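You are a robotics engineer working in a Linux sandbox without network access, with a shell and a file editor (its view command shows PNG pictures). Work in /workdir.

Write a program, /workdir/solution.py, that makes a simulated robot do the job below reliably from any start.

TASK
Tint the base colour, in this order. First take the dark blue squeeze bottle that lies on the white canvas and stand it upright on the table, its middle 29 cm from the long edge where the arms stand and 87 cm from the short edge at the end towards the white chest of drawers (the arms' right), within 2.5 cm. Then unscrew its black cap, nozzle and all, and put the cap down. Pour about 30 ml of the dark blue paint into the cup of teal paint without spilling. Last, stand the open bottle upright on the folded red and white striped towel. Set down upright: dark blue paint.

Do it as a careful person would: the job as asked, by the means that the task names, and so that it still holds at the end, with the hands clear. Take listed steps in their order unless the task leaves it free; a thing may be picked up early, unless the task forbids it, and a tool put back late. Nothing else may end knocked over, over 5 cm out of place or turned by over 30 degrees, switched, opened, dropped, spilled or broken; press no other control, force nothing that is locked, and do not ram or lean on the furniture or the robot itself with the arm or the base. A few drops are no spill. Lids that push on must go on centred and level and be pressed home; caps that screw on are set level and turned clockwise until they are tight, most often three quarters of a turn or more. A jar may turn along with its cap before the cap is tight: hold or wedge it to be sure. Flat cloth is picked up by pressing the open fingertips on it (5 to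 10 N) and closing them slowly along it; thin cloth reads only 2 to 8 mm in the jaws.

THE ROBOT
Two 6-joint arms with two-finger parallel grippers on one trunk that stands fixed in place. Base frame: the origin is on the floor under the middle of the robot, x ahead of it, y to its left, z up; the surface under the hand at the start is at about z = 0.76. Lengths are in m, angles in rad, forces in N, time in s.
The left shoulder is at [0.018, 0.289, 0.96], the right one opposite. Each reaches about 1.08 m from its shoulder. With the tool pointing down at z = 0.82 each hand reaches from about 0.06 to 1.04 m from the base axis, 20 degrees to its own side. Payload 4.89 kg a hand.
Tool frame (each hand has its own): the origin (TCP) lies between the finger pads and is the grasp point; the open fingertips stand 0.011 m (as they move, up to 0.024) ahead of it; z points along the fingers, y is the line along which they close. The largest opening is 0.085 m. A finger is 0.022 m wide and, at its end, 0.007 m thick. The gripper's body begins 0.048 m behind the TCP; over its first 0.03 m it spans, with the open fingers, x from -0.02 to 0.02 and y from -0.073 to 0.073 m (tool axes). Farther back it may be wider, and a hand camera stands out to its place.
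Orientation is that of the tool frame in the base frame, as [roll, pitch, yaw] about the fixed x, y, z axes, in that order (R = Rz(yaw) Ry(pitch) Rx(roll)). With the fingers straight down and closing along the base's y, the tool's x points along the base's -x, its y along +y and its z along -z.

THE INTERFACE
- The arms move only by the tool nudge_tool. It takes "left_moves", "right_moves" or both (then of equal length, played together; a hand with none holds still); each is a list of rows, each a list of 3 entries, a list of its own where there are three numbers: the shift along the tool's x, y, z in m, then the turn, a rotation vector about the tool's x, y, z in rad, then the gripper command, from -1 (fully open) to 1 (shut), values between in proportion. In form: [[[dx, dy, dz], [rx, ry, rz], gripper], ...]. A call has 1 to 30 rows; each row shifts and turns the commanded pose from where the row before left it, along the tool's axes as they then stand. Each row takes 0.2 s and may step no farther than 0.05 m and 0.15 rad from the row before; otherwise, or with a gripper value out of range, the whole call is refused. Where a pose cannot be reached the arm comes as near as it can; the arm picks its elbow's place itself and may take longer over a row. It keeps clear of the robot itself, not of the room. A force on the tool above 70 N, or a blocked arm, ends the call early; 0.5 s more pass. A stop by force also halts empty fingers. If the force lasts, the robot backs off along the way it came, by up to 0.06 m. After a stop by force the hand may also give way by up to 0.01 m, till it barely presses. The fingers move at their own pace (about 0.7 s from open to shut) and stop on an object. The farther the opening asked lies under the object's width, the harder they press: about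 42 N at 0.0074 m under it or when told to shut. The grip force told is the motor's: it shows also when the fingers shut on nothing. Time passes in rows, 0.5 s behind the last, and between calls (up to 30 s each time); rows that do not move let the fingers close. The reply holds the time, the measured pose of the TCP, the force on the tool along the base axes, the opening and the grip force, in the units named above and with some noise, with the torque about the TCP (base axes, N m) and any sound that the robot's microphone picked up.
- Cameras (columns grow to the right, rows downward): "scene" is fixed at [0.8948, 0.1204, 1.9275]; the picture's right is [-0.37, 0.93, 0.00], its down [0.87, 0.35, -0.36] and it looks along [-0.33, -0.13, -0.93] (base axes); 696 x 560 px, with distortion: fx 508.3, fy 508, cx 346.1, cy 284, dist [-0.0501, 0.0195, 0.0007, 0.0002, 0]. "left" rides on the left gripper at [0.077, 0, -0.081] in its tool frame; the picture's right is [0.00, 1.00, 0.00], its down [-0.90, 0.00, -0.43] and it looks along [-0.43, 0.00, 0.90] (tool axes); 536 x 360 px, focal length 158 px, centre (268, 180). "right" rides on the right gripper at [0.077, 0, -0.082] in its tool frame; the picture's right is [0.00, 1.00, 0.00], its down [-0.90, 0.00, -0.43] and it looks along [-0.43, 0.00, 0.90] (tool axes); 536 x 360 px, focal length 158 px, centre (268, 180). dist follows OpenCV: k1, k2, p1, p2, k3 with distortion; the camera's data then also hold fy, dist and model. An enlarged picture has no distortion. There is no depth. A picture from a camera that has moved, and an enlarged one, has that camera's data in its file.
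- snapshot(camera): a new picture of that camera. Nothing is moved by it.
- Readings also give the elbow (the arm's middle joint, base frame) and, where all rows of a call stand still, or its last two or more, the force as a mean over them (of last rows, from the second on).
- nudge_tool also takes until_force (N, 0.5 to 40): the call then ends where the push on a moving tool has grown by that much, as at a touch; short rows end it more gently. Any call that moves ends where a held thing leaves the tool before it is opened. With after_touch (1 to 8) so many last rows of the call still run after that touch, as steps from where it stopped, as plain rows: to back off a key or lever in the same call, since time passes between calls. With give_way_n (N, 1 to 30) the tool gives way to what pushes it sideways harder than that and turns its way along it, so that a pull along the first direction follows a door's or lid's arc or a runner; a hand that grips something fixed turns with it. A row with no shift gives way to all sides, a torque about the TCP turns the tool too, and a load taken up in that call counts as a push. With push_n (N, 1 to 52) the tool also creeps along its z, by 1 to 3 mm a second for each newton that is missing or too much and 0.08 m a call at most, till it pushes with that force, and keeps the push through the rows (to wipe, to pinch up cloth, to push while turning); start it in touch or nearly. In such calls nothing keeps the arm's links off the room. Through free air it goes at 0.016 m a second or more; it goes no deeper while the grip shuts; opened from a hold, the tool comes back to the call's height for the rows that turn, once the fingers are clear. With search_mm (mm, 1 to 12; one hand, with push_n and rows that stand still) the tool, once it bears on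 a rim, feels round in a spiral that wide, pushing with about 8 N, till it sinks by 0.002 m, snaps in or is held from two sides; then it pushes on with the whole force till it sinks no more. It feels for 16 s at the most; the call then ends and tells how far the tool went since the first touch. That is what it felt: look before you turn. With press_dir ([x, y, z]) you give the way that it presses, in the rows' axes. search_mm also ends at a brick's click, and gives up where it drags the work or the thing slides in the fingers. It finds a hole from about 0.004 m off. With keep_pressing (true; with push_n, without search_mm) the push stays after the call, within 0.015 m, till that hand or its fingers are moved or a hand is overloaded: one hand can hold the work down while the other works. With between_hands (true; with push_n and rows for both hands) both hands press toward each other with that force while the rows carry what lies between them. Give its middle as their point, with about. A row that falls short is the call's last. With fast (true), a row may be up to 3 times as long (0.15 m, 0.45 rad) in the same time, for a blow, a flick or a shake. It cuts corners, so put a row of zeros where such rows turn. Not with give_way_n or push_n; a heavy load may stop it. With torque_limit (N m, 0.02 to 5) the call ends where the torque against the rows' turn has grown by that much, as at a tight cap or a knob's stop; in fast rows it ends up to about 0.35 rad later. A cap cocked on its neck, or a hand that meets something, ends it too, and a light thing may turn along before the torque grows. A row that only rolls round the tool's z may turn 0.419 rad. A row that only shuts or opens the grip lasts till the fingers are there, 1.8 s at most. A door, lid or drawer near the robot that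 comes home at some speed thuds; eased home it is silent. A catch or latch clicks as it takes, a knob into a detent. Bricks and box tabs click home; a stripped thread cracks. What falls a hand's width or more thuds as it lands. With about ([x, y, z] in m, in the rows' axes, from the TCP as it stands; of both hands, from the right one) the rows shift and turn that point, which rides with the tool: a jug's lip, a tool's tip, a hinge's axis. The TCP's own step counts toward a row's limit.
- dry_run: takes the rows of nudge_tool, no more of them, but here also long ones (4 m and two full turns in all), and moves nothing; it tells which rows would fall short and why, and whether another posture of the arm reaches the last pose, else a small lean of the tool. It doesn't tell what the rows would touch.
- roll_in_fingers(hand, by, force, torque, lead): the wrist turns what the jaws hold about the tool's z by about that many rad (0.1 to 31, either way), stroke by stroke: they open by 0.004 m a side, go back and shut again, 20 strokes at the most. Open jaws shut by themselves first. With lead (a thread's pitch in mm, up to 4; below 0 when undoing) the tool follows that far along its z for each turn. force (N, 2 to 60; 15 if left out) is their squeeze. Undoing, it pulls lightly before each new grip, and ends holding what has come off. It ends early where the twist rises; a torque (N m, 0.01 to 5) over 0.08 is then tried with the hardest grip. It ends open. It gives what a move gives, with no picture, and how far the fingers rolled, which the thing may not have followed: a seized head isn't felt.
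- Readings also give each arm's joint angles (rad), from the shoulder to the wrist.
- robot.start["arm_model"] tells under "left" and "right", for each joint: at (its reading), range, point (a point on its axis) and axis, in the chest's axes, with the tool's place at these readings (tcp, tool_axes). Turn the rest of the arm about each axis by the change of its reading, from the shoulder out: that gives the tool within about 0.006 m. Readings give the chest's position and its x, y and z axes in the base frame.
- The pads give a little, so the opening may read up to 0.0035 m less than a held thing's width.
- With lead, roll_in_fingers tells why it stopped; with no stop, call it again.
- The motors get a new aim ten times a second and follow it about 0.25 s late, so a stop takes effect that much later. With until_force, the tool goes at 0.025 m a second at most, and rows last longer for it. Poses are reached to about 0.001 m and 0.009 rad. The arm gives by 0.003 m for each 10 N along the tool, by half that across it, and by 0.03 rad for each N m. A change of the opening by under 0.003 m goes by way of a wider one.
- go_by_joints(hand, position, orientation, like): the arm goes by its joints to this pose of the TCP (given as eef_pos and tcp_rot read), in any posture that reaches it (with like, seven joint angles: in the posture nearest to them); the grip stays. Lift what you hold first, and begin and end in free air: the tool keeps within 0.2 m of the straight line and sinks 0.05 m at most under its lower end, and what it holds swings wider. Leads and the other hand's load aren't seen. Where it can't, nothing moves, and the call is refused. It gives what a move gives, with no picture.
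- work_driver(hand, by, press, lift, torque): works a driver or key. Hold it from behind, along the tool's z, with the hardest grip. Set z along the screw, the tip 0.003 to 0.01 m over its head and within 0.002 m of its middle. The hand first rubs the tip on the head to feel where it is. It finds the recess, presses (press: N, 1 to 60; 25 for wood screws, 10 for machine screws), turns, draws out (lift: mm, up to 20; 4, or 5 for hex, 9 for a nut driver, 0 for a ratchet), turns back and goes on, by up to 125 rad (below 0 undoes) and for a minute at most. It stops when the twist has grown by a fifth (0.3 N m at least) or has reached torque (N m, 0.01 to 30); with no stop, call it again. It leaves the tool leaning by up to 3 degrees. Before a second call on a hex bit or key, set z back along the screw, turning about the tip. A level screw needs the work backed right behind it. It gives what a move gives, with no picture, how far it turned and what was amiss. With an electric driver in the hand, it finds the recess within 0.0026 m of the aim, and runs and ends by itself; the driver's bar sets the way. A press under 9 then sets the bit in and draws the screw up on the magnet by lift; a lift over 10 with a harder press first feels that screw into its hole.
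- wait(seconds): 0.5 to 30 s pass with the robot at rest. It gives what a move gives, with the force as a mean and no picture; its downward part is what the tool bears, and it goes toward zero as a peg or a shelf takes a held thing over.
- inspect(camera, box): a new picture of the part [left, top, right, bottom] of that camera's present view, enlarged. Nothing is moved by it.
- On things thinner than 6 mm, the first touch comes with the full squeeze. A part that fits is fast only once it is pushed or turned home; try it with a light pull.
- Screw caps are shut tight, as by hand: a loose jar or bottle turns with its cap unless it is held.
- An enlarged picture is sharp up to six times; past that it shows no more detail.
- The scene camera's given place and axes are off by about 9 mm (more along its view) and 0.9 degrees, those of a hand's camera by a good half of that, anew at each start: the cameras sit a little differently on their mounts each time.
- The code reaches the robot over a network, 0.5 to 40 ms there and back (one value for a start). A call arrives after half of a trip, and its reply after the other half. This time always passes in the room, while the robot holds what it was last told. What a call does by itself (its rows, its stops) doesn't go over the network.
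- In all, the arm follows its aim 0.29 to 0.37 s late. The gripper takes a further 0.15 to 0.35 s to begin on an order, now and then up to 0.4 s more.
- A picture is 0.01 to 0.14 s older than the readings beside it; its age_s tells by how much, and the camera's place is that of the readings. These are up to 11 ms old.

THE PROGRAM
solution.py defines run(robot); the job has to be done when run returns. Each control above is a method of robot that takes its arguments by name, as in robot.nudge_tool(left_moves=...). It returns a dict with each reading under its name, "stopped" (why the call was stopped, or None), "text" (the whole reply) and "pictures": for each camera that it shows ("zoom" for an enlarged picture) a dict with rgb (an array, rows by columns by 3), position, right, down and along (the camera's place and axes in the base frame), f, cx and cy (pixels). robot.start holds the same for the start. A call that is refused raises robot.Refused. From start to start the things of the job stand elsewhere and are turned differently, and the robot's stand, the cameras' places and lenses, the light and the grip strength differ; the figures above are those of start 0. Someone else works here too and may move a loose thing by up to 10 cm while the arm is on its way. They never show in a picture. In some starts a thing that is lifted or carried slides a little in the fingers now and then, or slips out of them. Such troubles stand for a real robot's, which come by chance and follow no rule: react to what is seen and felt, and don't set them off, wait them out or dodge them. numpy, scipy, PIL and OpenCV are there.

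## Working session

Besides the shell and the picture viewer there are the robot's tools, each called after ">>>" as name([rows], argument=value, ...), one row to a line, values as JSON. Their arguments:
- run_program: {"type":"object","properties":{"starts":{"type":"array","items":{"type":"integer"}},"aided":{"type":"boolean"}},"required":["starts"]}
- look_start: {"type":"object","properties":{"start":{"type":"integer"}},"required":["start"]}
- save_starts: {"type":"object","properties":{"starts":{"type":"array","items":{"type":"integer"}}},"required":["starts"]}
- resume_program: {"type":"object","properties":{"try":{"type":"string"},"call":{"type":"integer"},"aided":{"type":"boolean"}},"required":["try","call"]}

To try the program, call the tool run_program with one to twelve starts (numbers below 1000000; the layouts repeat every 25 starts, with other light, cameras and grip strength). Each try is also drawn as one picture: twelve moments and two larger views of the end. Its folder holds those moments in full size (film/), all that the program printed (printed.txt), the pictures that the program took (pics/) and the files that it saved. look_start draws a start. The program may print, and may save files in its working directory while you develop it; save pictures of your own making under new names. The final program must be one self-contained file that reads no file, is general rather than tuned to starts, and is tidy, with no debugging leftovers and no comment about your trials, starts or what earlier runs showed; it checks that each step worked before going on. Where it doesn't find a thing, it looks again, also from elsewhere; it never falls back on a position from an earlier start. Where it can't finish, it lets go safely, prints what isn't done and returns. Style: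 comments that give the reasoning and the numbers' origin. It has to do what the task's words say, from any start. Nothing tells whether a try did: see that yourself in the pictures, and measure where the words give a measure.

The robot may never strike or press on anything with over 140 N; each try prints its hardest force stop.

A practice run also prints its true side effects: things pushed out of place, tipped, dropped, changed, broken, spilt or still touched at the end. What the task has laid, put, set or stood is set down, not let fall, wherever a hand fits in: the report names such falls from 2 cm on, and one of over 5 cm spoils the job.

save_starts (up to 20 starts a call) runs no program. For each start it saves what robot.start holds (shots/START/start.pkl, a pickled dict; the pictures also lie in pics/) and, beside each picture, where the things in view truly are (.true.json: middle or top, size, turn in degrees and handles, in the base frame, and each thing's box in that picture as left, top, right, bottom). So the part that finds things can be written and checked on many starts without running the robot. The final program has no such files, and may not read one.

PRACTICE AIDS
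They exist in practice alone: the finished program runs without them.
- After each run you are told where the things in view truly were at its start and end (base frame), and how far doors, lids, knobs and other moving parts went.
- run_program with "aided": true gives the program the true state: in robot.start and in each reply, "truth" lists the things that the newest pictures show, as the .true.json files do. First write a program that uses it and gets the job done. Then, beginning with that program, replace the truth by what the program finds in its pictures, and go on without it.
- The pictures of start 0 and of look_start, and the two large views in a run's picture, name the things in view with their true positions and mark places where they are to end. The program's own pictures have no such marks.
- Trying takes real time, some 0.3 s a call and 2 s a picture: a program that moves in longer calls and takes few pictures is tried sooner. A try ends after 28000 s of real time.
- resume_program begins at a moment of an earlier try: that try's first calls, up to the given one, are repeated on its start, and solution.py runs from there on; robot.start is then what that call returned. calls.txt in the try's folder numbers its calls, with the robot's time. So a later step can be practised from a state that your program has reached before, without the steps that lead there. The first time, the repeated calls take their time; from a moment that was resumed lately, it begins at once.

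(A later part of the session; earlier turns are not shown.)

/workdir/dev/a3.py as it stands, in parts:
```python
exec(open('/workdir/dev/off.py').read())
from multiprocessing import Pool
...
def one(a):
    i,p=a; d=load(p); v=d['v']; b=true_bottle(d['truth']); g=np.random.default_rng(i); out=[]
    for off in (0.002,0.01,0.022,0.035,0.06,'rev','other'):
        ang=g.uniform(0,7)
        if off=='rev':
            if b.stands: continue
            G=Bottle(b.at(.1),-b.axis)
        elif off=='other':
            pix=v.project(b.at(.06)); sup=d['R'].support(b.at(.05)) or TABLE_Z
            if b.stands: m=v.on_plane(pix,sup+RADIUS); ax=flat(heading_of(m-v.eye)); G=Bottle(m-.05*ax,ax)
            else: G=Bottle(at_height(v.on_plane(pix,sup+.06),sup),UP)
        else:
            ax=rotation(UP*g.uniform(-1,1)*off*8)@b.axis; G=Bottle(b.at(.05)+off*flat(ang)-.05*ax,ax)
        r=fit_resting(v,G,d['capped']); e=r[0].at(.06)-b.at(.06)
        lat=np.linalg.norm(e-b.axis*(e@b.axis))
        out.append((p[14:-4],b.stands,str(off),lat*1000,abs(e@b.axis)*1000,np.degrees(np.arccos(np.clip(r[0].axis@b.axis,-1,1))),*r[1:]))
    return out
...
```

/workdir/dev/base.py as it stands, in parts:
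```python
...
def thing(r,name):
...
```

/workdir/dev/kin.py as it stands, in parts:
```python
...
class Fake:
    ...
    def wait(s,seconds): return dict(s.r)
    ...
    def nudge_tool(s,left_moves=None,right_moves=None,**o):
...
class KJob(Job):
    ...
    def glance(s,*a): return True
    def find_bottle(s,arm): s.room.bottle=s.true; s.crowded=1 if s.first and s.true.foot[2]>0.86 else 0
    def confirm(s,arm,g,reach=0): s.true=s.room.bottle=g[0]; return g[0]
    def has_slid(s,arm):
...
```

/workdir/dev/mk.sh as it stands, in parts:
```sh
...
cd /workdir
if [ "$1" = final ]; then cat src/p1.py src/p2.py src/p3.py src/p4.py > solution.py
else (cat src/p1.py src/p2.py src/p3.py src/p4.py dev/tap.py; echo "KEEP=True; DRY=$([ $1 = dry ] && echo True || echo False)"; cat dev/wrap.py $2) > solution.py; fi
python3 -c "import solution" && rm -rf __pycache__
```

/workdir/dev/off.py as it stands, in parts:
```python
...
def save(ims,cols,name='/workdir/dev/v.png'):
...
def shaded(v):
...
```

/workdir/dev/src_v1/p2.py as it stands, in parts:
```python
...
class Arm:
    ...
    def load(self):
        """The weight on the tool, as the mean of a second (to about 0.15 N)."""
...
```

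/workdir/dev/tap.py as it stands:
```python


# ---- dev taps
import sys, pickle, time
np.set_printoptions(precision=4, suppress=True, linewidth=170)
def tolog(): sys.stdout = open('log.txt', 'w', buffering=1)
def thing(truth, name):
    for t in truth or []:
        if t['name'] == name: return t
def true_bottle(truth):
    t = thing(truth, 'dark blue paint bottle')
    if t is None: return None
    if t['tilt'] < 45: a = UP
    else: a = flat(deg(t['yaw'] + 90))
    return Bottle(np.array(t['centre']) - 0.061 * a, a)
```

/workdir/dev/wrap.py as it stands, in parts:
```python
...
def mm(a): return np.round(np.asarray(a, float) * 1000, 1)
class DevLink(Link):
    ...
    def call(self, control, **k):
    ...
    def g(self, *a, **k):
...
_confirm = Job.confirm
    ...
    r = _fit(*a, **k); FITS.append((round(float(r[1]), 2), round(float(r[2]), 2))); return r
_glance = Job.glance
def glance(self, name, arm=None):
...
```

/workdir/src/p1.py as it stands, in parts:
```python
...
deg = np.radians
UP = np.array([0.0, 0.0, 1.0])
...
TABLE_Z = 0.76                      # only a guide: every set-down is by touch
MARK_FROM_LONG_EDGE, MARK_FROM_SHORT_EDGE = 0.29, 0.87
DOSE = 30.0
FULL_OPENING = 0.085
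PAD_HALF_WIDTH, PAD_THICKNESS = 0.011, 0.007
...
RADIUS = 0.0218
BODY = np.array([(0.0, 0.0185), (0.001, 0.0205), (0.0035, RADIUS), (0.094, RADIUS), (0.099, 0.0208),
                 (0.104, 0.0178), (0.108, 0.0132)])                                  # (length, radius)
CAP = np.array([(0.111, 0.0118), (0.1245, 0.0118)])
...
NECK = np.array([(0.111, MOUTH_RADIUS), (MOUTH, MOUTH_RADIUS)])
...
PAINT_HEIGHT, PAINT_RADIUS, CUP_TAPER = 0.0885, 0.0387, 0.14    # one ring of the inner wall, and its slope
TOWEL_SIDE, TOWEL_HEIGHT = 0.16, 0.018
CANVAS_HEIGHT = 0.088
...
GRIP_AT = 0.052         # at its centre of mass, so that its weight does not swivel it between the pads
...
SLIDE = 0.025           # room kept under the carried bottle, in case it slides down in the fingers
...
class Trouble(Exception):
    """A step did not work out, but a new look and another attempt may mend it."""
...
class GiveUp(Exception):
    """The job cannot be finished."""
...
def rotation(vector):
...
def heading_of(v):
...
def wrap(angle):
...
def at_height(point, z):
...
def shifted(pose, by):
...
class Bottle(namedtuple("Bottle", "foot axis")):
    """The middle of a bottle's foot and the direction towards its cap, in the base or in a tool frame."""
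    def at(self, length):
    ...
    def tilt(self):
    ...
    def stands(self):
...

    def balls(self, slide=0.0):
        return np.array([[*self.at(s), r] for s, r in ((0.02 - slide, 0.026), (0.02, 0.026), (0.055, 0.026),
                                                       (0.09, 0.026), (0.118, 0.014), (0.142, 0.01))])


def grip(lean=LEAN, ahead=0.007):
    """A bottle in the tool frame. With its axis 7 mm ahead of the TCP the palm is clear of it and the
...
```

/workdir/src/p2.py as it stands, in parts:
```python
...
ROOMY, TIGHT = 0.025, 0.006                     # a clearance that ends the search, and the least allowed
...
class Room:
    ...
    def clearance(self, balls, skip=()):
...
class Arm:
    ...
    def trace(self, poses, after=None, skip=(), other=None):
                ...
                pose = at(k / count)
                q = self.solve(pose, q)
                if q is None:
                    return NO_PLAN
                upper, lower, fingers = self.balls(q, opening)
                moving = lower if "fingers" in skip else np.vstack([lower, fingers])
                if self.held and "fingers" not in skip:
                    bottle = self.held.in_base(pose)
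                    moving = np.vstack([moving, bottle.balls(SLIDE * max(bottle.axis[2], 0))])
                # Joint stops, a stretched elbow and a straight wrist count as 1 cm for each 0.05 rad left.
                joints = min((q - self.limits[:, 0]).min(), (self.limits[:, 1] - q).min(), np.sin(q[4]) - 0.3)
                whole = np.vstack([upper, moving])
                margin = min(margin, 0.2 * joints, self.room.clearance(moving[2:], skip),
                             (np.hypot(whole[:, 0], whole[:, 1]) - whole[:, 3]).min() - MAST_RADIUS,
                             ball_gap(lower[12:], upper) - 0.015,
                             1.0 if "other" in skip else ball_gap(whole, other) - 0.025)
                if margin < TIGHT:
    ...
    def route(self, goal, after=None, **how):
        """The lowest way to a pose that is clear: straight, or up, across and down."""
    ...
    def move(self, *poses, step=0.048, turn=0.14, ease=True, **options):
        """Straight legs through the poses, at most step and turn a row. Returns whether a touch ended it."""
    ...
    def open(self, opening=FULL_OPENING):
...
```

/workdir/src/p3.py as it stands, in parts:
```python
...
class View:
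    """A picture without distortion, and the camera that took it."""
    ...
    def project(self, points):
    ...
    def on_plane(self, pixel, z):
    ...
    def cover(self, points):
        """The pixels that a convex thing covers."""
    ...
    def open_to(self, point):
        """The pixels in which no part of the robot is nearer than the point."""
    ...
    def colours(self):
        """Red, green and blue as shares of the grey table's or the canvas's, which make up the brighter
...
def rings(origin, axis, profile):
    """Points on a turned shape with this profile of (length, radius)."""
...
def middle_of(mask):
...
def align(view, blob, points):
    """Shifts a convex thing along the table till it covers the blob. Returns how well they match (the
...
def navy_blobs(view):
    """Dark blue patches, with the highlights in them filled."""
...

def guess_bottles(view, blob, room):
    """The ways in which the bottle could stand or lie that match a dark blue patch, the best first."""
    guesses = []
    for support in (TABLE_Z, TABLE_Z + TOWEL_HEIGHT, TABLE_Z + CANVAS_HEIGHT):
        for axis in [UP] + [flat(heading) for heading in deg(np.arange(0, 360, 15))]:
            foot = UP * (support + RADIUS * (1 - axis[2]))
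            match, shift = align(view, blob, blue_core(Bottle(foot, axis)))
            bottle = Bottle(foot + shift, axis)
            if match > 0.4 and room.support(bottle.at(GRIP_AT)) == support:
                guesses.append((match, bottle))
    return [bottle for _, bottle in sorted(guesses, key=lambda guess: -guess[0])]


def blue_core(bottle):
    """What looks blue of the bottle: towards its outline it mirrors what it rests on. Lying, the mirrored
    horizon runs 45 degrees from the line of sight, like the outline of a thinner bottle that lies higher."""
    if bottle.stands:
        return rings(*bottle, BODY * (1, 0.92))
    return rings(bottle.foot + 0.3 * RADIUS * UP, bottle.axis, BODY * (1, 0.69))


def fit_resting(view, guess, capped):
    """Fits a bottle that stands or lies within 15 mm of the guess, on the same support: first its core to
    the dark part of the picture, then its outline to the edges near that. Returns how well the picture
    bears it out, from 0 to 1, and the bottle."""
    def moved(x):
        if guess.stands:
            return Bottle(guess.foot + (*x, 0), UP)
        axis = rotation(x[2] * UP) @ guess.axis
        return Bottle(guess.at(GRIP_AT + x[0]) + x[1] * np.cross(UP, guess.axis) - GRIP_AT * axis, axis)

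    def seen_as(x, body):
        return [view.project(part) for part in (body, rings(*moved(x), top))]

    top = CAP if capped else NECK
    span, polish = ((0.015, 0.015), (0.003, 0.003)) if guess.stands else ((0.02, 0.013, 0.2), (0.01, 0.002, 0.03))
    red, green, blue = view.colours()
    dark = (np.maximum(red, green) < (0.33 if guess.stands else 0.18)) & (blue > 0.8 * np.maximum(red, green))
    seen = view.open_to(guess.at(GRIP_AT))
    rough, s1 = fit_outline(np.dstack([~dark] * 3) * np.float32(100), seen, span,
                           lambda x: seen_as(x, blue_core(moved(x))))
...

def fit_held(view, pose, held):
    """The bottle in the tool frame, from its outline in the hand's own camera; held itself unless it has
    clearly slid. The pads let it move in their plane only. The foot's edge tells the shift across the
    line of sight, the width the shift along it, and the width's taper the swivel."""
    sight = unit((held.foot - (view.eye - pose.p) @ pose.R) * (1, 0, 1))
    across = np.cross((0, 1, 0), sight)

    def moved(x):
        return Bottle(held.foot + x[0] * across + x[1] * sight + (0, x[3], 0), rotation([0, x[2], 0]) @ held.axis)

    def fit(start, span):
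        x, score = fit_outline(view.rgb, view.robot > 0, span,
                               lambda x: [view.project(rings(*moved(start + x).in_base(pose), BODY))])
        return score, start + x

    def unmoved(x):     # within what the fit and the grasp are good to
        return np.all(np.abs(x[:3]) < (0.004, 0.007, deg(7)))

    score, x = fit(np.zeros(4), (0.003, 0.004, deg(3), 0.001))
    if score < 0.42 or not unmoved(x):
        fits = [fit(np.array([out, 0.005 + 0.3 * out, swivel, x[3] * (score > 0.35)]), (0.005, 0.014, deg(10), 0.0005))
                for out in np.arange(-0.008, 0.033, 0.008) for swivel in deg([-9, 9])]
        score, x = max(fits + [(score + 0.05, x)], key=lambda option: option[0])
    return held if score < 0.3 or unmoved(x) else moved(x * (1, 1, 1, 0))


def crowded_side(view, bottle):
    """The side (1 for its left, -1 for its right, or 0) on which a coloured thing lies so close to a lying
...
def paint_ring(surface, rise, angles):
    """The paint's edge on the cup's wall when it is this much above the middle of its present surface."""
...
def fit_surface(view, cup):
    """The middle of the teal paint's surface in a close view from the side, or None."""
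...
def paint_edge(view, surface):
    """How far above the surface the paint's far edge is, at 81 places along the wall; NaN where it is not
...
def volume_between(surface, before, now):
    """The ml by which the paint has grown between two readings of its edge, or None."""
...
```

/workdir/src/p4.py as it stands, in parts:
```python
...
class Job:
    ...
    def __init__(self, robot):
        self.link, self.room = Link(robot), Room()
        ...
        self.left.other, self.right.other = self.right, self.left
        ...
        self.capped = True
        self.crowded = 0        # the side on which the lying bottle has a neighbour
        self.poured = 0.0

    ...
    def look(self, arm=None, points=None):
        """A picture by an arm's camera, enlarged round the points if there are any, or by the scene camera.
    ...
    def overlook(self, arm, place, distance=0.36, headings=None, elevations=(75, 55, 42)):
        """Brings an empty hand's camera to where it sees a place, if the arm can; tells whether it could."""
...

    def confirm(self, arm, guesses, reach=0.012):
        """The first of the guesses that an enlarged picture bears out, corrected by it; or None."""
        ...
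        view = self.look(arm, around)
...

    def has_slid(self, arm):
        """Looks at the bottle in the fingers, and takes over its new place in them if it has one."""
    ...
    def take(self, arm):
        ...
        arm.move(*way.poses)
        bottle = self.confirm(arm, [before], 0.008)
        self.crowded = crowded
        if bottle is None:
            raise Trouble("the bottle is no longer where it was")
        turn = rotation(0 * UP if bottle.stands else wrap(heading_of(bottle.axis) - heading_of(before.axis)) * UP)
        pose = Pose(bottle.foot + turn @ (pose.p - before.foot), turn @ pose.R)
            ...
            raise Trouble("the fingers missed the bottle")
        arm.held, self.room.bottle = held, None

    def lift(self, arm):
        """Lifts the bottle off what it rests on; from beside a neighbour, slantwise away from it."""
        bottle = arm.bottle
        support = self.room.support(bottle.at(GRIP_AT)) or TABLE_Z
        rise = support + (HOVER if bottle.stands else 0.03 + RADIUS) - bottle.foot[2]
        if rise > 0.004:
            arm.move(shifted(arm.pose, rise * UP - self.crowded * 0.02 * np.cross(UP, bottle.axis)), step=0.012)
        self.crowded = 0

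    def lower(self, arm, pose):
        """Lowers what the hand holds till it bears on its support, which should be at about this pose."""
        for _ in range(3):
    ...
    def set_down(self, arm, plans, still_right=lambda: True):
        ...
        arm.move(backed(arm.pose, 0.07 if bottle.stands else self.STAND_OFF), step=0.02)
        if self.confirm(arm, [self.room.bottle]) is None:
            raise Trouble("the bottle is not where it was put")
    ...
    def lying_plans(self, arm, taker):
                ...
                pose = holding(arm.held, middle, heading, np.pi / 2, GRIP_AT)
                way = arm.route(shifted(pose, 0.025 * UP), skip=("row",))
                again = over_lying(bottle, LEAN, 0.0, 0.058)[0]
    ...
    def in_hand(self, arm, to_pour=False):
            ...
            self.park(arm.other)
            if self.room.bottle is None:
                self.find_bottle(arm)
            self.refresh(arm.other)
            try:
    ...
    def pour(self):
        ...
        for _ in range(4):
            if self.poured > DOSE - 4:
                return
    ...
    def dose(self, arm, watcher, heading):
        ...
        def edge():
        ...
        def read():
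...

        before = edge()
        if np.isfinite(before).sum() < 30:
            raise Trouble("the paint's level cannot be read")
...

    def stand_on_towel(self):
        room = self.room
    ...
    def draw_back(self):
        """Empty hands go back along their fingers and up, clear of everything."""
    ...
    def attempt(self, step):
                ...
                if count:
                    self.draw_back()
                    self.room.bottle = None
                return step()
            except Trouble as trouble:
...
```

```bash
cd /workdir; sed -i "s/r=fit_resting(v,G,d\['capped'\]); e=/r=fit_resting(v,G,d['capped']); r=fit_resting(v,r[0],d['capped']); e=/" dev/a3.py; OMP_NUM_THREADS=1 python3 dev/a3.py; python3 dev/a4.py; python3 - <<'EOF'
import pickle,numpy as np
R=pickle.load(open('/workdir/dev/R.pkl','rb'))
for r in R:
    ok=r[3]<5 and r[4]<9 and r[5]<5
    acc=r[6]>0.75 and (r[9]>0.38 if r[1] else r[9]>0.2 and r[7]>0.15)
    if ok!=acc: print(ok,r[:3],np.round(r[3:],2))
print(sorted((round(r[7],2),r[0]) for r in R if not r[1] and r[2]=='0.002')[:8])
EOF
```

```text
up 0.002 50 / 50 err [3.27 0.   0.  ] | good min [0.91 0.75 0.27 0.49] p10 [0.95 0.8  0.35 0.53] | bad max  p90 
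up 0.01 50 / 50 err [3.27 0.   0.  ] | good min [0.91 0.75 0.27 0.49] p10 [0.95 0.8  0.35 0.53] | bad max  p90 
up 0.022 44 / 50 err [3.31 0.   0.  ] | good min [0.91 0.75 0.27 0.49] p10 [0.95 0.79 0.34 0.53] | bad max [0.46 0.   0.08 0.11] p90 [0.44 0.   0.07 0.11]
up 0.035 15 / 50 err [2.98 0.   0.  ] | good min [0.95 0.75 0.16 0.51] p10 [0.96 0.78 0.33 0.52] | bad max [0.99 0.51 0.26 0.29] p90 [0.44 0.14 0.1  0.16]
up 0.06 2 / 50 err [1.8 0.  0. ] | good min [0.94 0.83 0.36 0.52] p10 [0.95 0.84 0.36 0.52] | bad max [1.   0.28 0.26 0.28] p90 [0.99 0.1  0.18 0.26]
up other 0 / 50 err  | good min  p10  | bad max [0.98 0.19 0.34 0.16] p90 [0.92 0.   0.17 0.12]
lie 0.002 54 / 54 err [1.74 2.34 1.16] | good min [0.85 0.24 0.29 0.25] p10 [0.88 0.51 0.31 0.27] | bad max  p90 
lie 0.01 54 / 54 err [1.74 2.34 1.16] | good min [0.85 0.24 0.29 0.25] p10 [0.88 0.51 0.31 0.26] | bad max  p90 
lie 0.022 47 / 54 err [1.49 2.31 1.16] | good min [0.85 0.24 0.27 0.25] p10 [0.88 0.5  0.3  0.26] | bad max [0.93 0.48 0.26 0.25] p90 [0.86 0.4  0.24 0.21]
lie 0.035 22 / 54 err [1.79 2.4  1.29] | good min [0.8  0.51 0.14 0.16] p10 [0.88 0.54 0.3  0.26] | bad max [0.81 0.66 0.29 0.17] p90 [0.78 0.51 0.2  0.15]
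lie 0.06 2 / 54 err [1.05 1.15 0.14] | good min [0.89 0.63 0.3  0.27] p10 [0.9  0.63 0.3  0.28] | bad max [0.83 0.59 0.26 0.18] p90 [0.69 0.44 0.21 0.14]
lie rev 0 / 54 err  | good min  p10  | bad max [0.93 0.32 0.45 0.29] p90 [0.91 0.08 0.34 0.27]
lie other 0 / 54 err  | good min  p10  | bad max [0.78 0.69 0.19 0.23] p90 [0.75 0.63 0.18 0.22]
False ('014_start6/v021', np.False_, 'other') [38.02 27.31 90.    0.76  0.66  0.17  0.22]
False ('018_start1/v021', np.False_, '0.022') [9.36 3.58 1.29 0.75 0.34 0.26 0.25]
False ('018_start10/v022', np.False_, 'other') [38.04 27.9  90.    0.76  0.67  0.17  0.23]
True ('018_start4/v038', np.False_, '0.035') [4.72 0.13 4.26 0.8  0.61 0.14 0.16]
False ('018_start6/v021', np.False_, 'other') [38.03 27.79 90.    0.76  0.64  0.17  0.2 ]
False ('018_start9/v022', np.False_, 'other') [38.01 29.52 90.    0.76  0.67  0.19  0.22]
False ('019_start6/v021', np.False_, 'other') [38.03 27.97 90.    0.76  0.68  0.18  0.21]
[(np.float64(0.24), '019_start0/v038'), (np.float64(0.34), '019_start6/v036'), (np.float64(0.41), '019_start0/v042'), (np.float64(0.49), '018_start7/v021'), (np.float64(0.5), '018_start0/v040'), (np.float64(0.51), '014_start3/v038'), (np.float64(0.51), '018_start11/v021'), (np.float64(0.52), '018_start13/v021')]
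```

```bash
cd /workdir; ls runs/019_start6/*.pkl | tr '\n' ' ' | sed 's#runs/019_start6/##g'; cat > dev/a5.py <<'EOF'
exec(open('/workdir/dev/off.py').read())
ims=[]; run=sys.argv[1]; ns=[int(n) for n in sys.argv[2:]]
d=load(f'/workdir/runs/{run}/v{ns[0]:03d}.pkl'); surf=fit_surface(d['v'],d['R'].cup); print(surf)
for n in ns[1:]:
    d=load(f'/workdir/runs/{run}/v{n:03d}.pkl'); v=d['v']; e=paint_edge(v,surf); im=shaded(v); ang=heading_of(surf-v.eye)+np.linspace(-1,1,81)
    for a,h in zip(ang,e):
        if np.isfinite(h): u=v.project(paint_ring(surf,h,np.array([a])))[0]; im[int(round(u[1])),int(round(u[0]))]=(255,255,0)
    cv2.putText(im,str(n),(4,14),0,.45,(255,255,0)); ims.append(im); print(n,v.eye,v.f,(e[::6]*1000).round(1))
save(ims,3)
EOF
python3 dev/a5.py 019_start6 84 85 87 99 105 108 116
```

```text
v008.pkl v010.pkl v011.pkl v013.pkl v014.pkl v016.pkl v019.pkl v020.pkl v021.pkl v022.pkl v023.pkl v025.pkl v032.pkl v036.pkl v037.pkl v038.pkl v040.pkl v046.pkl v050.pkl v051.pkl v052.pkl v054.pkl v074.pkl v075.pkl v080.pkl v081.pkl v083.pkl v084.pkl v085.pkl v087.pkl v088.pkl v090.pkl v091.pkl v093.pkl v094.pkl v096.pkl v097.pkl v099.pkl v100.pkl v102.pkl v103.pkl v105.pkl v108.pkl v110.pkl v111.pkl v113.pkl v116.pkl v119.pkl v122.pkl v123.pkl v127.pkl v128.pkl [ 0.4221 -0.3914  0.8512]
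85 [ 0.4249 -0.0912  1.0299] 947.8 [nan nan nan 0.1 0.1 0.1 0.  0.  0.1 0.1 0.1 0.1 0.2 0.2]
87 [ 0.425  -0.0912  1.0299] 947.8 [ nan -1.4 -1.5 -0.8 -0.8 -0.9 -0.9 -1.5 -1.5 -0.8 -0.8 -0.8 -0.5 -0.5]
99 [ 0.4249 -0.0912  1.0299] 947.8 [nan nan nan 1.6 1.9 1.9 nan 0.9 1.2 1.4 1.3 1.9 1.7 2. ]
105 [ 0.4249 -0.0913  1.0299] 947.8 [nan nan nan 4.6 4.7 4.7 nan 3.8 4.8 4.3 4.1 4.6 4.8 5. ]
108 [ 0.4249 -0.0913  1.0299] 947.8 [nan nan nan 4.8 5.1 7.  4.7 4.5 8.  5.3 5.  5.4 5.3 5.7]
116 [ 0.4249 -0.0913  1.0299] 947.8 [nan nan nan 6.4 7.1 6.  5.8 5.7 8.3 6.3 6.6 7.3 6.7 7.8]
```

View /workdir/dev/v.png

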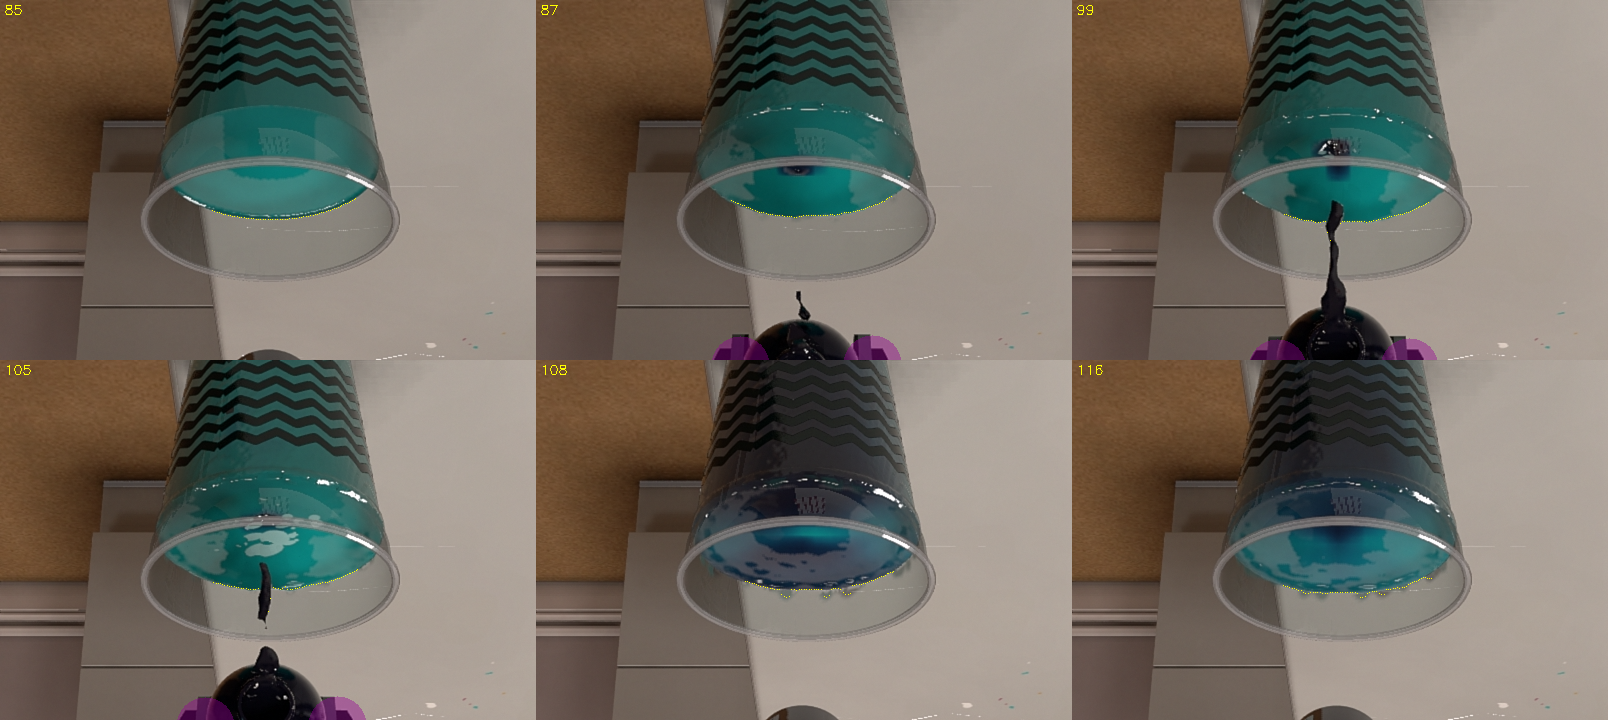

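```bash
cd /workdir; sed -n '78,84p;114,120p' runs/019_start6/calls.txt | cut -c1-160; cat > solution.py <<'EOF'
import numpy as np, pickle
from scipy.spatial.transform import Rotation
def run(robot):
    r = robot.wait(seconds=0.5)
    pics = []
    for w in (0.5, 8, 15):
        r = robot.wait(seconds=w)
        pics.append((r['t'], robot.inspect(camera='left', box=BOX)['pictures']['zoom']))
        print(r['t'], r['right_mean force'])
    pickle.dump(pics, open('pics.pkl', 'wb'))
    R = Rotation.from_euler('xyz', r['right_tcp_rot']).as_matrix()
    robot.nudge_tool(right_moves=[[(R.T @ [0.02, 0, 0]).tolist(), [0, 0, 0], 1]] * 9)
    r = robot.nudge_tool(right_moves=[[[0, 0, 0], [0, 0, 0.14], 1]] * 22)
    print(r['right_joint angles'], r['right_tcp_rot'])
    for k in range(3): r = robot.wait(seconds=4); print(r['t'], r['right_mean force'])
BOX = [223, 169, 313, 229]
EOF
grep inspect runs/019_start6/calls.txt | tail -8 | cut -c1-200
```

```text
78 146.0 s nudge_tool
79 150.3 s nudge_tool
80 150.3 s inspect
81 150.4 s inspect
82 153.5 s nudge_tool
83 153.5 s inspect
84 153.6 s inspect
114 170.4 s nudge_tool
115 171.9 s wait
116 171.9 s inspect
117 174.2 s nudge_tool
118 178.3 s nudge_tool
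119 178.3 s inspect
120 184.7 s nudge_tool
111 167.6 s inspect
113 168.5 s inspect
116 171.9 s inspect
119 178.3 s inspect
122 187.0 s inspect
123 188.0 s inspect
127 196.9 s inspect
128 197.0 s inspect
```

```bash
cd /workdir; python3 - <<'EOF'
exec(open('/workdir/dev/off.py').read())
d=load('/workdir/runs/019_start6/v116.pkl'); v=d['v']; print(v.centre,v.f, (268-(v.centre[0]+.5)/6, 180-(v.centre[1]+.5)/6))
l,t=round(268-(v.centre[0]+.5)/6),round(180-(v.centre[1]+.5)/6)
s=open('solution.py').read().replace('[223, 169, 313, 229]',str([l,t,l+89,t+60])); open('solution.py','w').write(s); print(s[-40:])
EOF
```

```text
[282.5 281.5] 947.8 (np.float64(220.83333333333334), np.float64(133.0))
ean force'])
BOX = [221, 133, 310, 193]
```

>>> resume_program(try="runs/019_start6", call=117)

```text
start 6: the program ran to its end; ended at 221 s after 12 calls; force stops 0; side effects: spilled 91 ml or g; navy bottle is still touched; something was spilt; picture: runs/020_start6/film.png
truly, at the start (base frame, m): dark blue paint bottle middle [0.876, -0.091, 0.87], turned -92.0 degrees; table middle top [0.705, 0.0, 0.76], turned -90.0 degrees; paint cup middle [0.424, -0.395, 0.816], turned 27.0 degrees; folded tea towel middle [0.455, 0.09, 0.768], turned -11.0 degrees
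truly, at the end (base frame, m): dark blue paint bottle middle [0.603, -0.403, 0.978], turned -165.0 degrees; table middle top [0.705, 0.0, 0.76], turned -90.0 degrees; paint cup middle [0.424, -0.395, 0.816], turned 27.0 degrees; folded tea towel middle [0.455, 0.09, 0.768], turned -11.0 degrees; stand cup middle [0.837, -0.425, 0.786], turned -10.0 degrees; paint stirrer middle [0.78, -0.665, 0.762], turned -8.0 degrees
truly, parts that move: dark blue paint bottle nozzle turns from 0 (shut) to 180 (open) degrees: 0 at the start, 0 to 0 on the way, 0 at the end; green paint bottle nozzle turns from 0 (shut) to 180 (open) degrees: 0 at the start, 0 to 0 on the way, 0 at the end; cream paint bottle nozzle turns from 0 (shut) to 180 (open) degrees: 0 at the start, 0 to 0 on the way, 0 at the end; gold paint bottle nozzle turns from 0 (shut) to 180 (open) degrees: -0 at the start, -0 to -0 on the way, 0 at the end; teal paint bottle nozzle turns from 0 (shut) to 180 (open) degrees: 0 at the start, 0 to 0 on the way, 0 at the end
176.3 [-0.04, 0.01, -1.52]
184.8 [0.04, 0.04, -1.28]
200.3 [-0.01, 0.05, -1.29]
[-0.572, 0.342, 0.0, 1.728, 1.312, 0.756, 0.6] [3.044, -1.045, 1.684]
212.4 [0.05, 0.12, -0.3]
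216.9 [0.06, -0.16, -0.23]
221.4 [0.16, 0.02, -0.27]
```

>>> resume_program(try="runs/019_start6", call=81)

```text
start 6: the program ran to its end; ended at 198 s after 12 calls; force stops 0; side effects: spilled 126 ml or g; navy bottle is still touched; something was spilt; picture: runs/021_start6/film.png
truly, at the start (base frame, m): dark blue paint bottle middle [0.876, -0.091, 0.87], turned -92.0 degrees; table middle top [0.705, 0.0, 0.76], turned -90.0 degrees; paint cup middle [0.424, -0.395, 0.816], turned 27.0 degrees; folded tea towel middle [0.455, 0.09, 0.768], turned -11.0 degrees
truly, at the end (base frame, m): dark blue paint bottle middle [0.603, -0.407, 0.98], turned -165.0 degrees; table middle top [0.705, 0.0, 0.76], turned -90.0 degrees; paint cup middle [0.424, -0.395, 0.816], turned 27.0 degrees; folded tea towel middle [0.455, 0.09, 0.768], turned -11.0 degrees; stand cup middle [0.837, -0.425, 0.786], turned -10.0 degrees; paint stirrer middle [0.78, -0.665, 0.762], turned -8.0 degrees
truly, parts that move: dark blue paint bottle nozzle turns from 0 (shut) to 180 (open) degrees: 0 at the start, 0 to 0 on the way, 0 at the end; green paint bottle nozzle turns from 0 (shut) to 180 (open) degrees: 0 at the start, 0 to 0 on the way, 0 at the end; cream paint bottle nozzle turns from 0 (shut) to 180 (open) degrees: 0 at the start, 0 to 0 on the way, 0 at the end; gold paint bottle nozzle turns from 0 (shut) to 180 (open) degrees: -0 at the start, -0 to -0 on the way, 0 at the end; teal paint bottle nozzle turns from 0 (shut) to 180 (open) degrees: 0 at the start, 0 to 0 on the way, 0 at the end
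152.4 [-0.11, 0.31, -1.59]
161.0 [-0.05, 0.02, -1.61]
176.5 [0.1, 0.05, -1.61]
[-0.579, 0.344, 0.0, 1.719, 1.3, 0.761, 0.585] [3.03, -1.045, 1.703]
188.6 [0.11, 0.03, -0.52]
193.1 [-0.06, -0.06, -0.18]
197.6 [0.04, 0.03, -0.19]
```

```bash
cd /workdir; cat > dev/a6.py <<'EOF'
exec(open('/workdir/dev/off.py').read())
d=load('/workdir/runs/019_start6/v084.pkl'); surf=fit_surface(d['v'],d['R'].cup); ims=[]
ref=load('/workdir/runs/019_start6/v085.pkl')['v']; before=paint_edge(ref,surf)
for run in ('021','020'):
    for t,p in pickle.load(open(f'/workdir/runs/{run}_start6/pics.pkl','rb')):
        v=View(p); v.eye,v.axes=ref.eye,ref.axes; e=paint_edge(v,surf); print(run,t,volume_between(surf,before,e),(e[::6]*1000).round(1))
        ims.append(cv2.resize(shaded(v)[110:290,130:410],None,fx=2,fy=2,interpolation=cv2.INTER_CUBIC))
save([ims[0]]+ims[3:],2)
EOF
python3 dev/a6.py
```

```text
021 152.4 -0.2223298748290475 [ nan  nan  nan  0.1  0.1  0.  -0.  -0.   0.   0.1  0.1  0.1  0.1  0.2]
021 161.0 -0.223137297953961 [ nan  nan  nan  0.1  0.1  0.  -0.  -0.   0.1  0.1  0.1  0.1  0.1  0.2]
021 176.5 -0.1440109518315632 [ nan  nan  nan  0.1  0.1  0.  -0.   0.   0.1  0.1  0.1  0.1  0.1  0.2]
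020 176.3 31.307156925606467 [nan nan nan 6.4 6.9 6.  5.7 5.7 8.2 nan 6.4 6.9 7.1 7.9]
020 184.8 30.722927084965068 [nan nan nan 6.4 6.5 6.1 5.8 5.6 6.2 nan 6.1 7.9 6.8 7. ]
020 200.3 30.74774623769801 [nan nan nan 6.5 6.3 6.1 5.7 5.7 5.9 6.5 6.1 7.9 6.8 6.9]
```

View /workdir/dev/v.png

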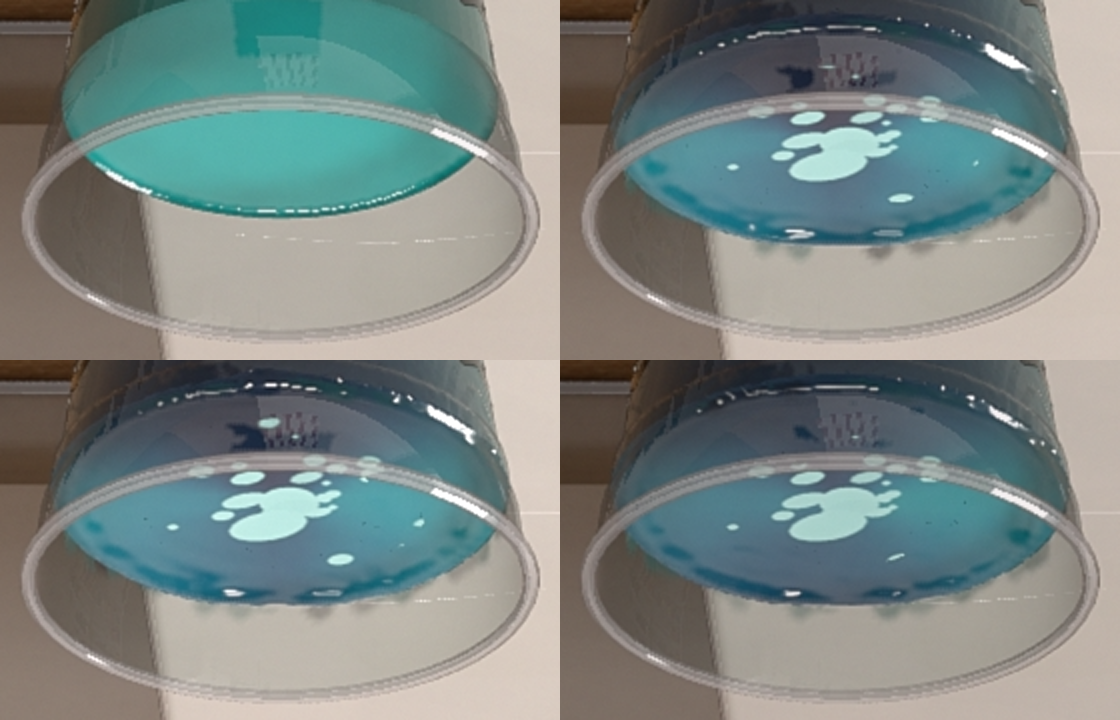

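```bash
cd /workdir; python3 - <<'EOF'
s=open('src/p3.py').read()
a=s.index("def guess_bottles("); b=s.index("def fit_held(")
s=s[:a]+'''def guess_bottles(view, blob, room):
    """The ways in which the bottle could rest where a dark blue patch is. Standing, it mirrors the table,
    and the patch may be its shoulder alone; lying, the patch does not tell at which end the cap is."""
    standing, lying = [], []
    for support in (TABLE_Z, TABLE_Z + TOWEL_HEIGHT, TABLE_Z + CANVAS_HEIGHT):
        for length in (0.06, 0.09):
            foot = at_height(view.on_plane(middle_of(blob), support + length), support)
            if room.support(foot) == support and (view.cover(rings(foot, UP, BODY)) & blob).sum() > 0.6 * blob.sum():
                standing.append(Bottle(foot, UP))
        for axis in map(flat, deg(np.arange(0, 360, 15))):
            foot = UP * (support + RADIUS)
            match, shift = align(view, blob, dark_core(Bottle(foot, axis)))
            if match > 0.4 and room.support(foot + shift + GRIP_AT * axis) == support:
                lying.append((match, Bottle(foot + shift, axis)))
    if not lying:
        return standing
    best = max(lying, key=lambda option: option[0])[1]
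    return standing + [best, Bottle(best.at(0.1), -best.axis)]


def dark_core(bottle):
    """What looks dark of the bottle: towards its outline it mirrors what it rests on. Lying, the mirrored
    horizon runs 45 degrees from the line of sight, like the outline of a thinner bottle that lies higher."""
    if bottle.stands:
        return rings(*bottle, BODY * (1, 0.92))
    return rings(bottle.foot + 0.3 * RADIUS * UP, bottle.axis, BODY * (1, 0.69))


def fit_resting(view, guess, top):
    """Fits a bottle that rests within 2 cm of the guess: first its core and its top (the cap or the neck) to
    the dark part of the picture, then its outline to the edges near that. Returns by how much its top is
    darker than what is round the top, and the bottle; or None if the picture does not bear it out."""
    def moved(x):
        if guess.stands:
            return Bottle(guess.foot + (*x, 0), UP)
        axis = rotation(x[2] * UP) @ guess.axis
        return Bottle(guess.at(GRIP_AT + x[0]) + x[1] * np.cross(UP, guess.axis) - GRIP_AT * axis, axis)

    def seen_as(x, body):
        return [view.project(part) for part in (body, rings(*moved(x), top))]

    def dark_share(region):
        return dark[region & seen].sum() / ((region & seen).sum() + 10)

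    # A standing bottle mirrors more of the table (up to 0.3 of its brightness; shadows keep over 0.4).
    # A right fit scores about 0.55 on its edges when standing and 0.3 when lying, a wrong one half of that.
    darker_than, least_score = (0.33, 0.38) if guess.stands else (0.18, 0.2)
    span, polish = ((0.015, 0.015), (0.003, 0.003)) if guess.stands else ((0.02, 0.013, 0.2), (0.01, 0.002, 0.03))
    red, green, blue = view.colours()
    dark = (np.maximum(red, green) < darker_than) & (blue > 0.8 * np.maximum(red, green))
    seen = view.open_to(guess.at(GRIP_AT))
    rough = np.zeros(len(span))
    for _ in range(2):
        rough = rough + fit_outline(np.dstack([~dark] * 3) * np.float32(100), seen, span,
                                    lambda x: seen_as(rough + x, dark_core(moved(rough + x))))[0]
    shapes = [lambda x: seen_as(rough + x, rings(*moved(rough + x), BODY))]
    if not guess.stands:
        shapes.append(lambda x: [view.project(dark_core(moved(rough + x)))])
    fine, score = fit_outline(view.rgb, seen, polish, *shapes)
    bottle = moved(rough + fine)
    if score < least_score or dark_share(view.cover(dark_core(bottle))) < 0.78:
        return None
    body, end, collar = (view.cover(rings(*bottle, profile)) for profile in (BODY, top, top + (0, 0.007)))
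    return dark_share(end & ~body) - dark_share(collar & ~end & ~body), bottle


'''+s[b:]
s=s.replace("np.arange(-0.008, 0.033, 0.008)","np.arange(-0.008, 0.05, 0.008)")
open('src/p3.py','w').write(s)

s=open('src/p1.py').read()
s=s.replace("TOWEL_SIDE, TOWEL_HEIGHT =","MENISCUS = 0.0009       # the still paint's edge climbs the wall by so much; the first drops shake it down\nTOWEL_SIDE, TOWEL_HEIGHT =")
open('src/p1.py','w').write(s)

s=open('src/p4.py').read()
s=s.replace("""        self.crowded = 0        # the side on which the lying bottle has a neighbour
""","""        self.located = False    # whether room.bottle can be trusted, or only serves to keep clear of
        self.crowded = 0        # the side on which the lying bottle has a neighbour
""")
a=s.index("    def confirm(self"); b=s.index("    def has_slid(")
s=s[:a]+'''    def confirm(self, arm, *guesses):
        """Whether an enlarged picture bears out one of the guesses, which then becomes the bottle's place."""
        view = self.look(arm, np.vstack([rings(*guess, [(-0.015, 0.045), (0.145, 0.03)]) for guess in guesses]))
        fits = list(filter(None, (fit_resting(view, guess, CAP if self.capped else NECK) for guess in guesses)))
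        self.located = bool(fits)
        if fits:
            bottle = self.room.bottle = max(fits, key=lambda fit: fit[0])[1]
            on_canvas = bottle.foot[2] > TABLE_Z + CANVAS_HEIGHT - 0.01
            self.crowded = crowded_side(view, bottle) if on_canvas and not bottle.stands else 0
        return self.located

    def find_bottle(self, arm):
        """Looks from above: where it was, where the scene camera has it, then all over the table and the canvas."""
        room = self.room

        def places():
            if room.bottle:
                yield room.bottle.at(GRIP_AT)
            view = self.look()
            for blob in navy_blobs(view):
                for guess in guess_bottles(view, blob, room)[-1:]:
                    yield guess.at(GRIP_AT)
            for y, x in product((0.0, -0.3, 0.3), (0.2, -0.1)):
                yield room.mark + (x, y, 0.05)

        def spot():
            view = self.look(arm)
            candidates = (guess_bottles(view, blob, room) for blob in navy_blobs(view))
            return any(guesses and self.confirm(arm, *guesses) for guesses in candidates)

        if not (room.bottle is None and spot() or any(self.overlook(arm, place) and spot() for place in places())):
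            raise GiveUp("the bottle is not to be seen")

'''+s[b:]
s=s.replace("""        bottle = self.confirm(arm, [before], 0.008)
        self.crowded = crowded
        if bottle is None:
            raise Trouble("the bottle is no longer where it was")
""","""        if not self.confirm(arm, before):
            raise Trouble("the bottle is no longer where it was")
        bottle, self.crowded = self.room.bottle, crowded
""")
s=s.replace("arm.held, self.room.bottle = held, None","arm.held, self.room.bottle, self.located = held, None, False")
a=s.index("    def lift(self"); b=s.index("    def lower(self")
s=s[:a]+'''    def lift(self, arm):
        """Lifts the bottle till it is clear of everything; from beside a neighbour, slantwise away from it."""
        if self.crowded:
            arm.move(shifted(arm.pose, 0.03 * UP - self.crowded * 0.02 * np.cross(UP, arm.bottle.axis)), step=0.012)
            self.crowded = 0
        balls = np.vstack([arm.body()[-14:], arm.bottle.balls(SLIDE)])
        rise = next((z for z in np.arange(0, 0.15, 0.005) if self.room.clearance(balls + (0, 0, z, 0)) > ROOMY), 0.15)
        if rise:
            arm.move(shifted(arm.pose, rise * UP), step=0.015)

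'''+s[b:]
s=s.replace("""        if self.confirm(arm, [self.room.bottle]) is None:""","""        if not self.confirm(arm, self.room.bottle):""")
s=s.replace("""way = arm.route(shifted(pose, 0.025 * UP), skip=("row",))""","""way = arm.route(shifted(pose, 0.025 * UP))""")
s=s.replace("""            if self.room.bottle is None:
                self.find_bottle(arm)
            self.refresh""","""            if not self.located:
                self.find_bottle(arm)
            self.refresh""")
s=s.replace("""        if self.room.bottle is None:
            self.find_bottle(self.right)""","""        if not self.located:
            self.find_bottle(self.right)""")
s=s.replace("""                    self.draw_back()
                    self.room.bottle = None
""","""                    self.located = False
                    self.draw_back()
""")
a=s.index("        before = edge()\n"); b=s.index("    def stand_on_towel(")
s=s[:a]+'''        before = edge() - (0.0 if earlier else MENISCUS)
        if np.isfinite(before).sum() < 30:
            raise Trouble("the paint's level cannot be read")
        for _ in range(4):
            self.tilt(arm, heading, tilt)
            history = []
            while tilt < 100 and len(history) < 60:
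                volume, now = read(), self.link.readings["t"]
                history.append((now, volume))
                then, was = history[-min(3, len(history))]
                rate = max(0.0, (volume - was) / max(now - then, 0.7))
                # About 2 ml are in the stream, and it runs on for half a second when the bottle goes back.
                self.poured = volume + 2.0 + 0.5 * rate
                missing = DOSE - self.poured
                if missing <= 1.0 or self.has_slid(arm):
                    break
                if rate < 1.0 + 0.15 * missing:     # a degree more lets out 4 to 5 ml more in the end
                    tilt += float(np.clip(missing / 16, 0.5, 1.5))
                self.tilt(arm, heading, tilt)
            self.tilt(arm, heading, resting)
            self.link.call("wait", seconds=1.0)
            self.poured = max(read(), 0.1)
            if self.poured > DOSE - LEEWAY:
                return
            tilt -= 2 if missing <= 1.0 else 7      # after a slide the tilt is only known to that

'''+s[b:]
s=s.replace("DOSE - 4","DOSE - LEEWAY")
open('src/p4.py','w').write(s)
s=open('src/p1.py').read()
s=s.replace("DOSE = 30.0\n","DOSE, LEEWAY = 30.0, 3.5            # less than the leeway is not topped up: that could not be done finer\n")
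open('src/p1.py','w').write(s)
s=open('src/p2.py').read()
s=s.replace("bottle.balls(SLIDE * max(bottle.axis[2], 0))","bottle.balls(SLIDE)")
open('src/p2.py','w').write(s)
s=open('src/p1.py').read()
s=s.replace("""    def balls(self, slide=0.0):
        return np.array([[*self.at(s), r] for s, r in ((0.02 - slide, 0.026), (0.02, 0.026), (0.055, 0.026),
                                                       (0.09, 0.026), (0.118, 0.014), (0.142, 0.01))])
""","""    def balls(self, slide=0.0):
        \"\"\"Balls (x, y, z, radius) round the bottle, and round its foot after a slide, as far as it stands.\"\"\"
        lowest = 0.02 - slide * max(self.axis[2], 0)
        return np.array([[*self.at(s), r] for s, r in ((lowest, 0.026), (0.02, 0.026), (0.055, 0.026),
                                                       (0.09, 0.026), (0.118, 0.014), (0.142, 0.01))])
""")
open('src/p1.py','w').write(s)

s=open('dev/kin.py').read()
s=s.replace("def find_bottle(s,arm): s.room.bottle=s.true;","def find_bottle(s,arm): s.room.bottle=s.true; s.located=True;")
s=s.replace("def confirm(s,arm,g,reach=0): s.true=s.room.bottle=g[0]; return g[0]","def confirm(s,arm,*g): s.true=s.room.bottle=g[0]; s.located=True; return True")
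open('dev/kin.py','w').write(s)
s=open('dev/wrap.py').read()
a=s.index("def confirm(self, arm, guesses"); b=s.index("_glance = Job.glance")
s=s[:a]+'''def confirm(self, arm, *guesses):
    r = _confirm(self, arm, *guesses); t = thing(self.link.truth, 'dark blue paint bottle'); b = r and self.room.bottle
    print('       confirm#%d' % self.link.n, b and '%s %s crowded %d' % (b.at(.061).round(4), 'up' if b.stands else round(np.degrees(heading_of(b.axis)), 1), self.crowded), FITS, 'err', t and b and mm(b.at(.061) - t['centre']), t and not b and (t['centre'], t['yaw'] + 90, t['tilt'])); FITS.clear()
    return r
Job.confirm = confirm
FITS = []; _fit = fit_resting; _fo = fit_outline; LAST = [0]
def fit_outline(*a):
    r = _fo(*a); LAST[0] = r[1]; return r
def fit_resting(*a, **k):
    r = _fit(*a, **k); FITS.append((round(LAST[0], 2), r and round(float(r[0]), 2))); return r
'''+s[b:]
open('dev/wrap.py','w').write(s)
EOF
dev/mk.sh dry; (OMP_NUM_THREADS=1 python3 dev/kin.py 60 0.3 0.1) 2>&1 | cut -c1-420
```

```text
4 0.755 0.1 [ 0.636 -0.068] [0.604 0.514] None 20 5.0 ['Trouble: the right hand cannot set the bottle down.', 'Stopped, because the right hand cannot set the bottle down. Not done: stand the bottle on the mark, unscrew the cap, put the cap down, pour the paint, stand the bottle on the towel.', 'The hands are not clear, because the right hand cannot set the bottle down.']
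5 0.755 0.1 [ 0.622 -0.215] [0.606 0.317] None 19 5.0 ['Trouble: the right hand cannot set the bottle down.', 'Stopped, because the right hand cannot set the bottle down. Not done: stand the bottle on the mark, unscrew the cap, put the cap down, pour the paint, stand the bottle on the towel.', 'The hands are not clear, because the right hand cannot set the bottle down.']
10 0.755 0.1 [ 0.546 -0.094] [0.585 0.371] None 19 5.1 ['Trouble: the right hand cannot set the bottle down.', 'Stopped, because the right hand cannot set the bottle down. Not done: stand the bottle on the mark, unscrew the cap, put the cap down, pour the paint, stand the bottle on the towel.', 'The hands are not clear, because the right hand cannot set the bottle down.']
13 0.755 0.1 [ 0.636 -0.122] [0.769 0.372] None 20 5.0 ['Trouble: the right hand cannot set the bottle down.', 'Stopped, because the right hand cannot set the bottle down. Not done: stand the bottle on the mark, unscrew the cap, put the cap down, pour the paint, stand the bottle on the towel.', 'The hands are not clear, because the right hand cannot set the bottle down.']
15 0.755 0.1 [ 0.704 -0.275] [0.745 0.397] None 20 5.0 ['Trouble: the right hand cannot set the bottle down.', 'Stopped, because the right hand cannot set the bottle down. Not done: stand the bottle on the mark, unscrew the cap, put the cap down, pour the paint, stand the bottle on the towel.', 'The hands are not clear, because the right hand cannot set the bottle down.']
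17 0.755 0.1 [ 0.515 -0.346] [0.752 0.456] None 20 4.9 ['Trouble: the right hand cannot set the bottle down.', 'Stopped, because the right hand cannot set the bottle down. Not done: stand the bottle on the mark, unscrew the cap, put the cap down, pour the paint, stand the bottle on the towel.', 'The hands are not clear, because the right hand cannot set the bottle down.']
18 0.755 0.05 [ 0.699 -0.312] [0.567 0.28 ] None 96 36.8 ['Trouble: the right hand cannot set the bottle down.', 'Stopped, because the right hand cannot set the bottle down. Not done: pour the paint, stand the bottle on the towel.', 'The hands are not clear, because the right hand cannot set the bottle down.']
41 0.705 0.1 [ 0.656 -0.405] [0.492 0.291] None 98 110.8 ['Trouble: the right hand cannot set the bottle down.', 'Stopped, because the right hand cannot set the bottle down. Not done: pour the paint, stand the bottle on the towel.', 'The hands are not clear, because the right hand cannot set the bottle down.']
50 0.755 0.1 [ 0.681 -0.212] [0.579 0.161] None 18 4.8 ['Trouble: the right hand cannot set the bottle down.', 'Stopped, because the right hand cannot set the bottle down. Not done: stand the bottle on the mark, unscrew the cap, put the cap down, pour the paint, stand the bottle on the towel.', 'The hands are not clear, because the right hand cannot set the bottle down.']
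53 0.755 0.0 [ 0.654 -0.391] [0.638 0.235] None 99 111.7 ['Trouble: the right hand cannot set the bottle down.', 'Stopped, because the right hand cannot set the bottle down. Not done: pour the paint, stand the bottle on the towel.', 'The hands are not clear, because the right hand cannot set the bottle down.']
55 0.755 0.1 [ 0.646 -0.27 ] [0.673 0.41 ] None 20 5.0 ['Trouble: the right hand cannot set the bottle down.', 'Stopped, because the right hand cannot set the bottle down. Not done: stand the bottle on the mark, unscrew the cap, put the cap down, pour the paint, stand the bottle on the towel.', 'The hands are not clear, because the right hand cannot set the bottle down.']
58 0.705 0.0 [ 0.61  -0.338] [0.518 0.23 ] None 95 41.9 ['Trouble: the right hand cannot set the bottle down.', 'Stopped, because the right hand cannot set the bottle down. Not done: pour the paint, stand the bottle on the towel.', 'The hands are not clear, because the right hand cannot set the bottle down.']
bad 12 of 60 stopped 12 sim [135. 225.] cpu [  2.1 111.7] [((90, 0), 31), (None, 12), ((90, -44), 9), ((90, -22), 4), ((70, 22), 1), ((30, 44), 1), ((110, -22), 1), ((30, 66), 1)]
```

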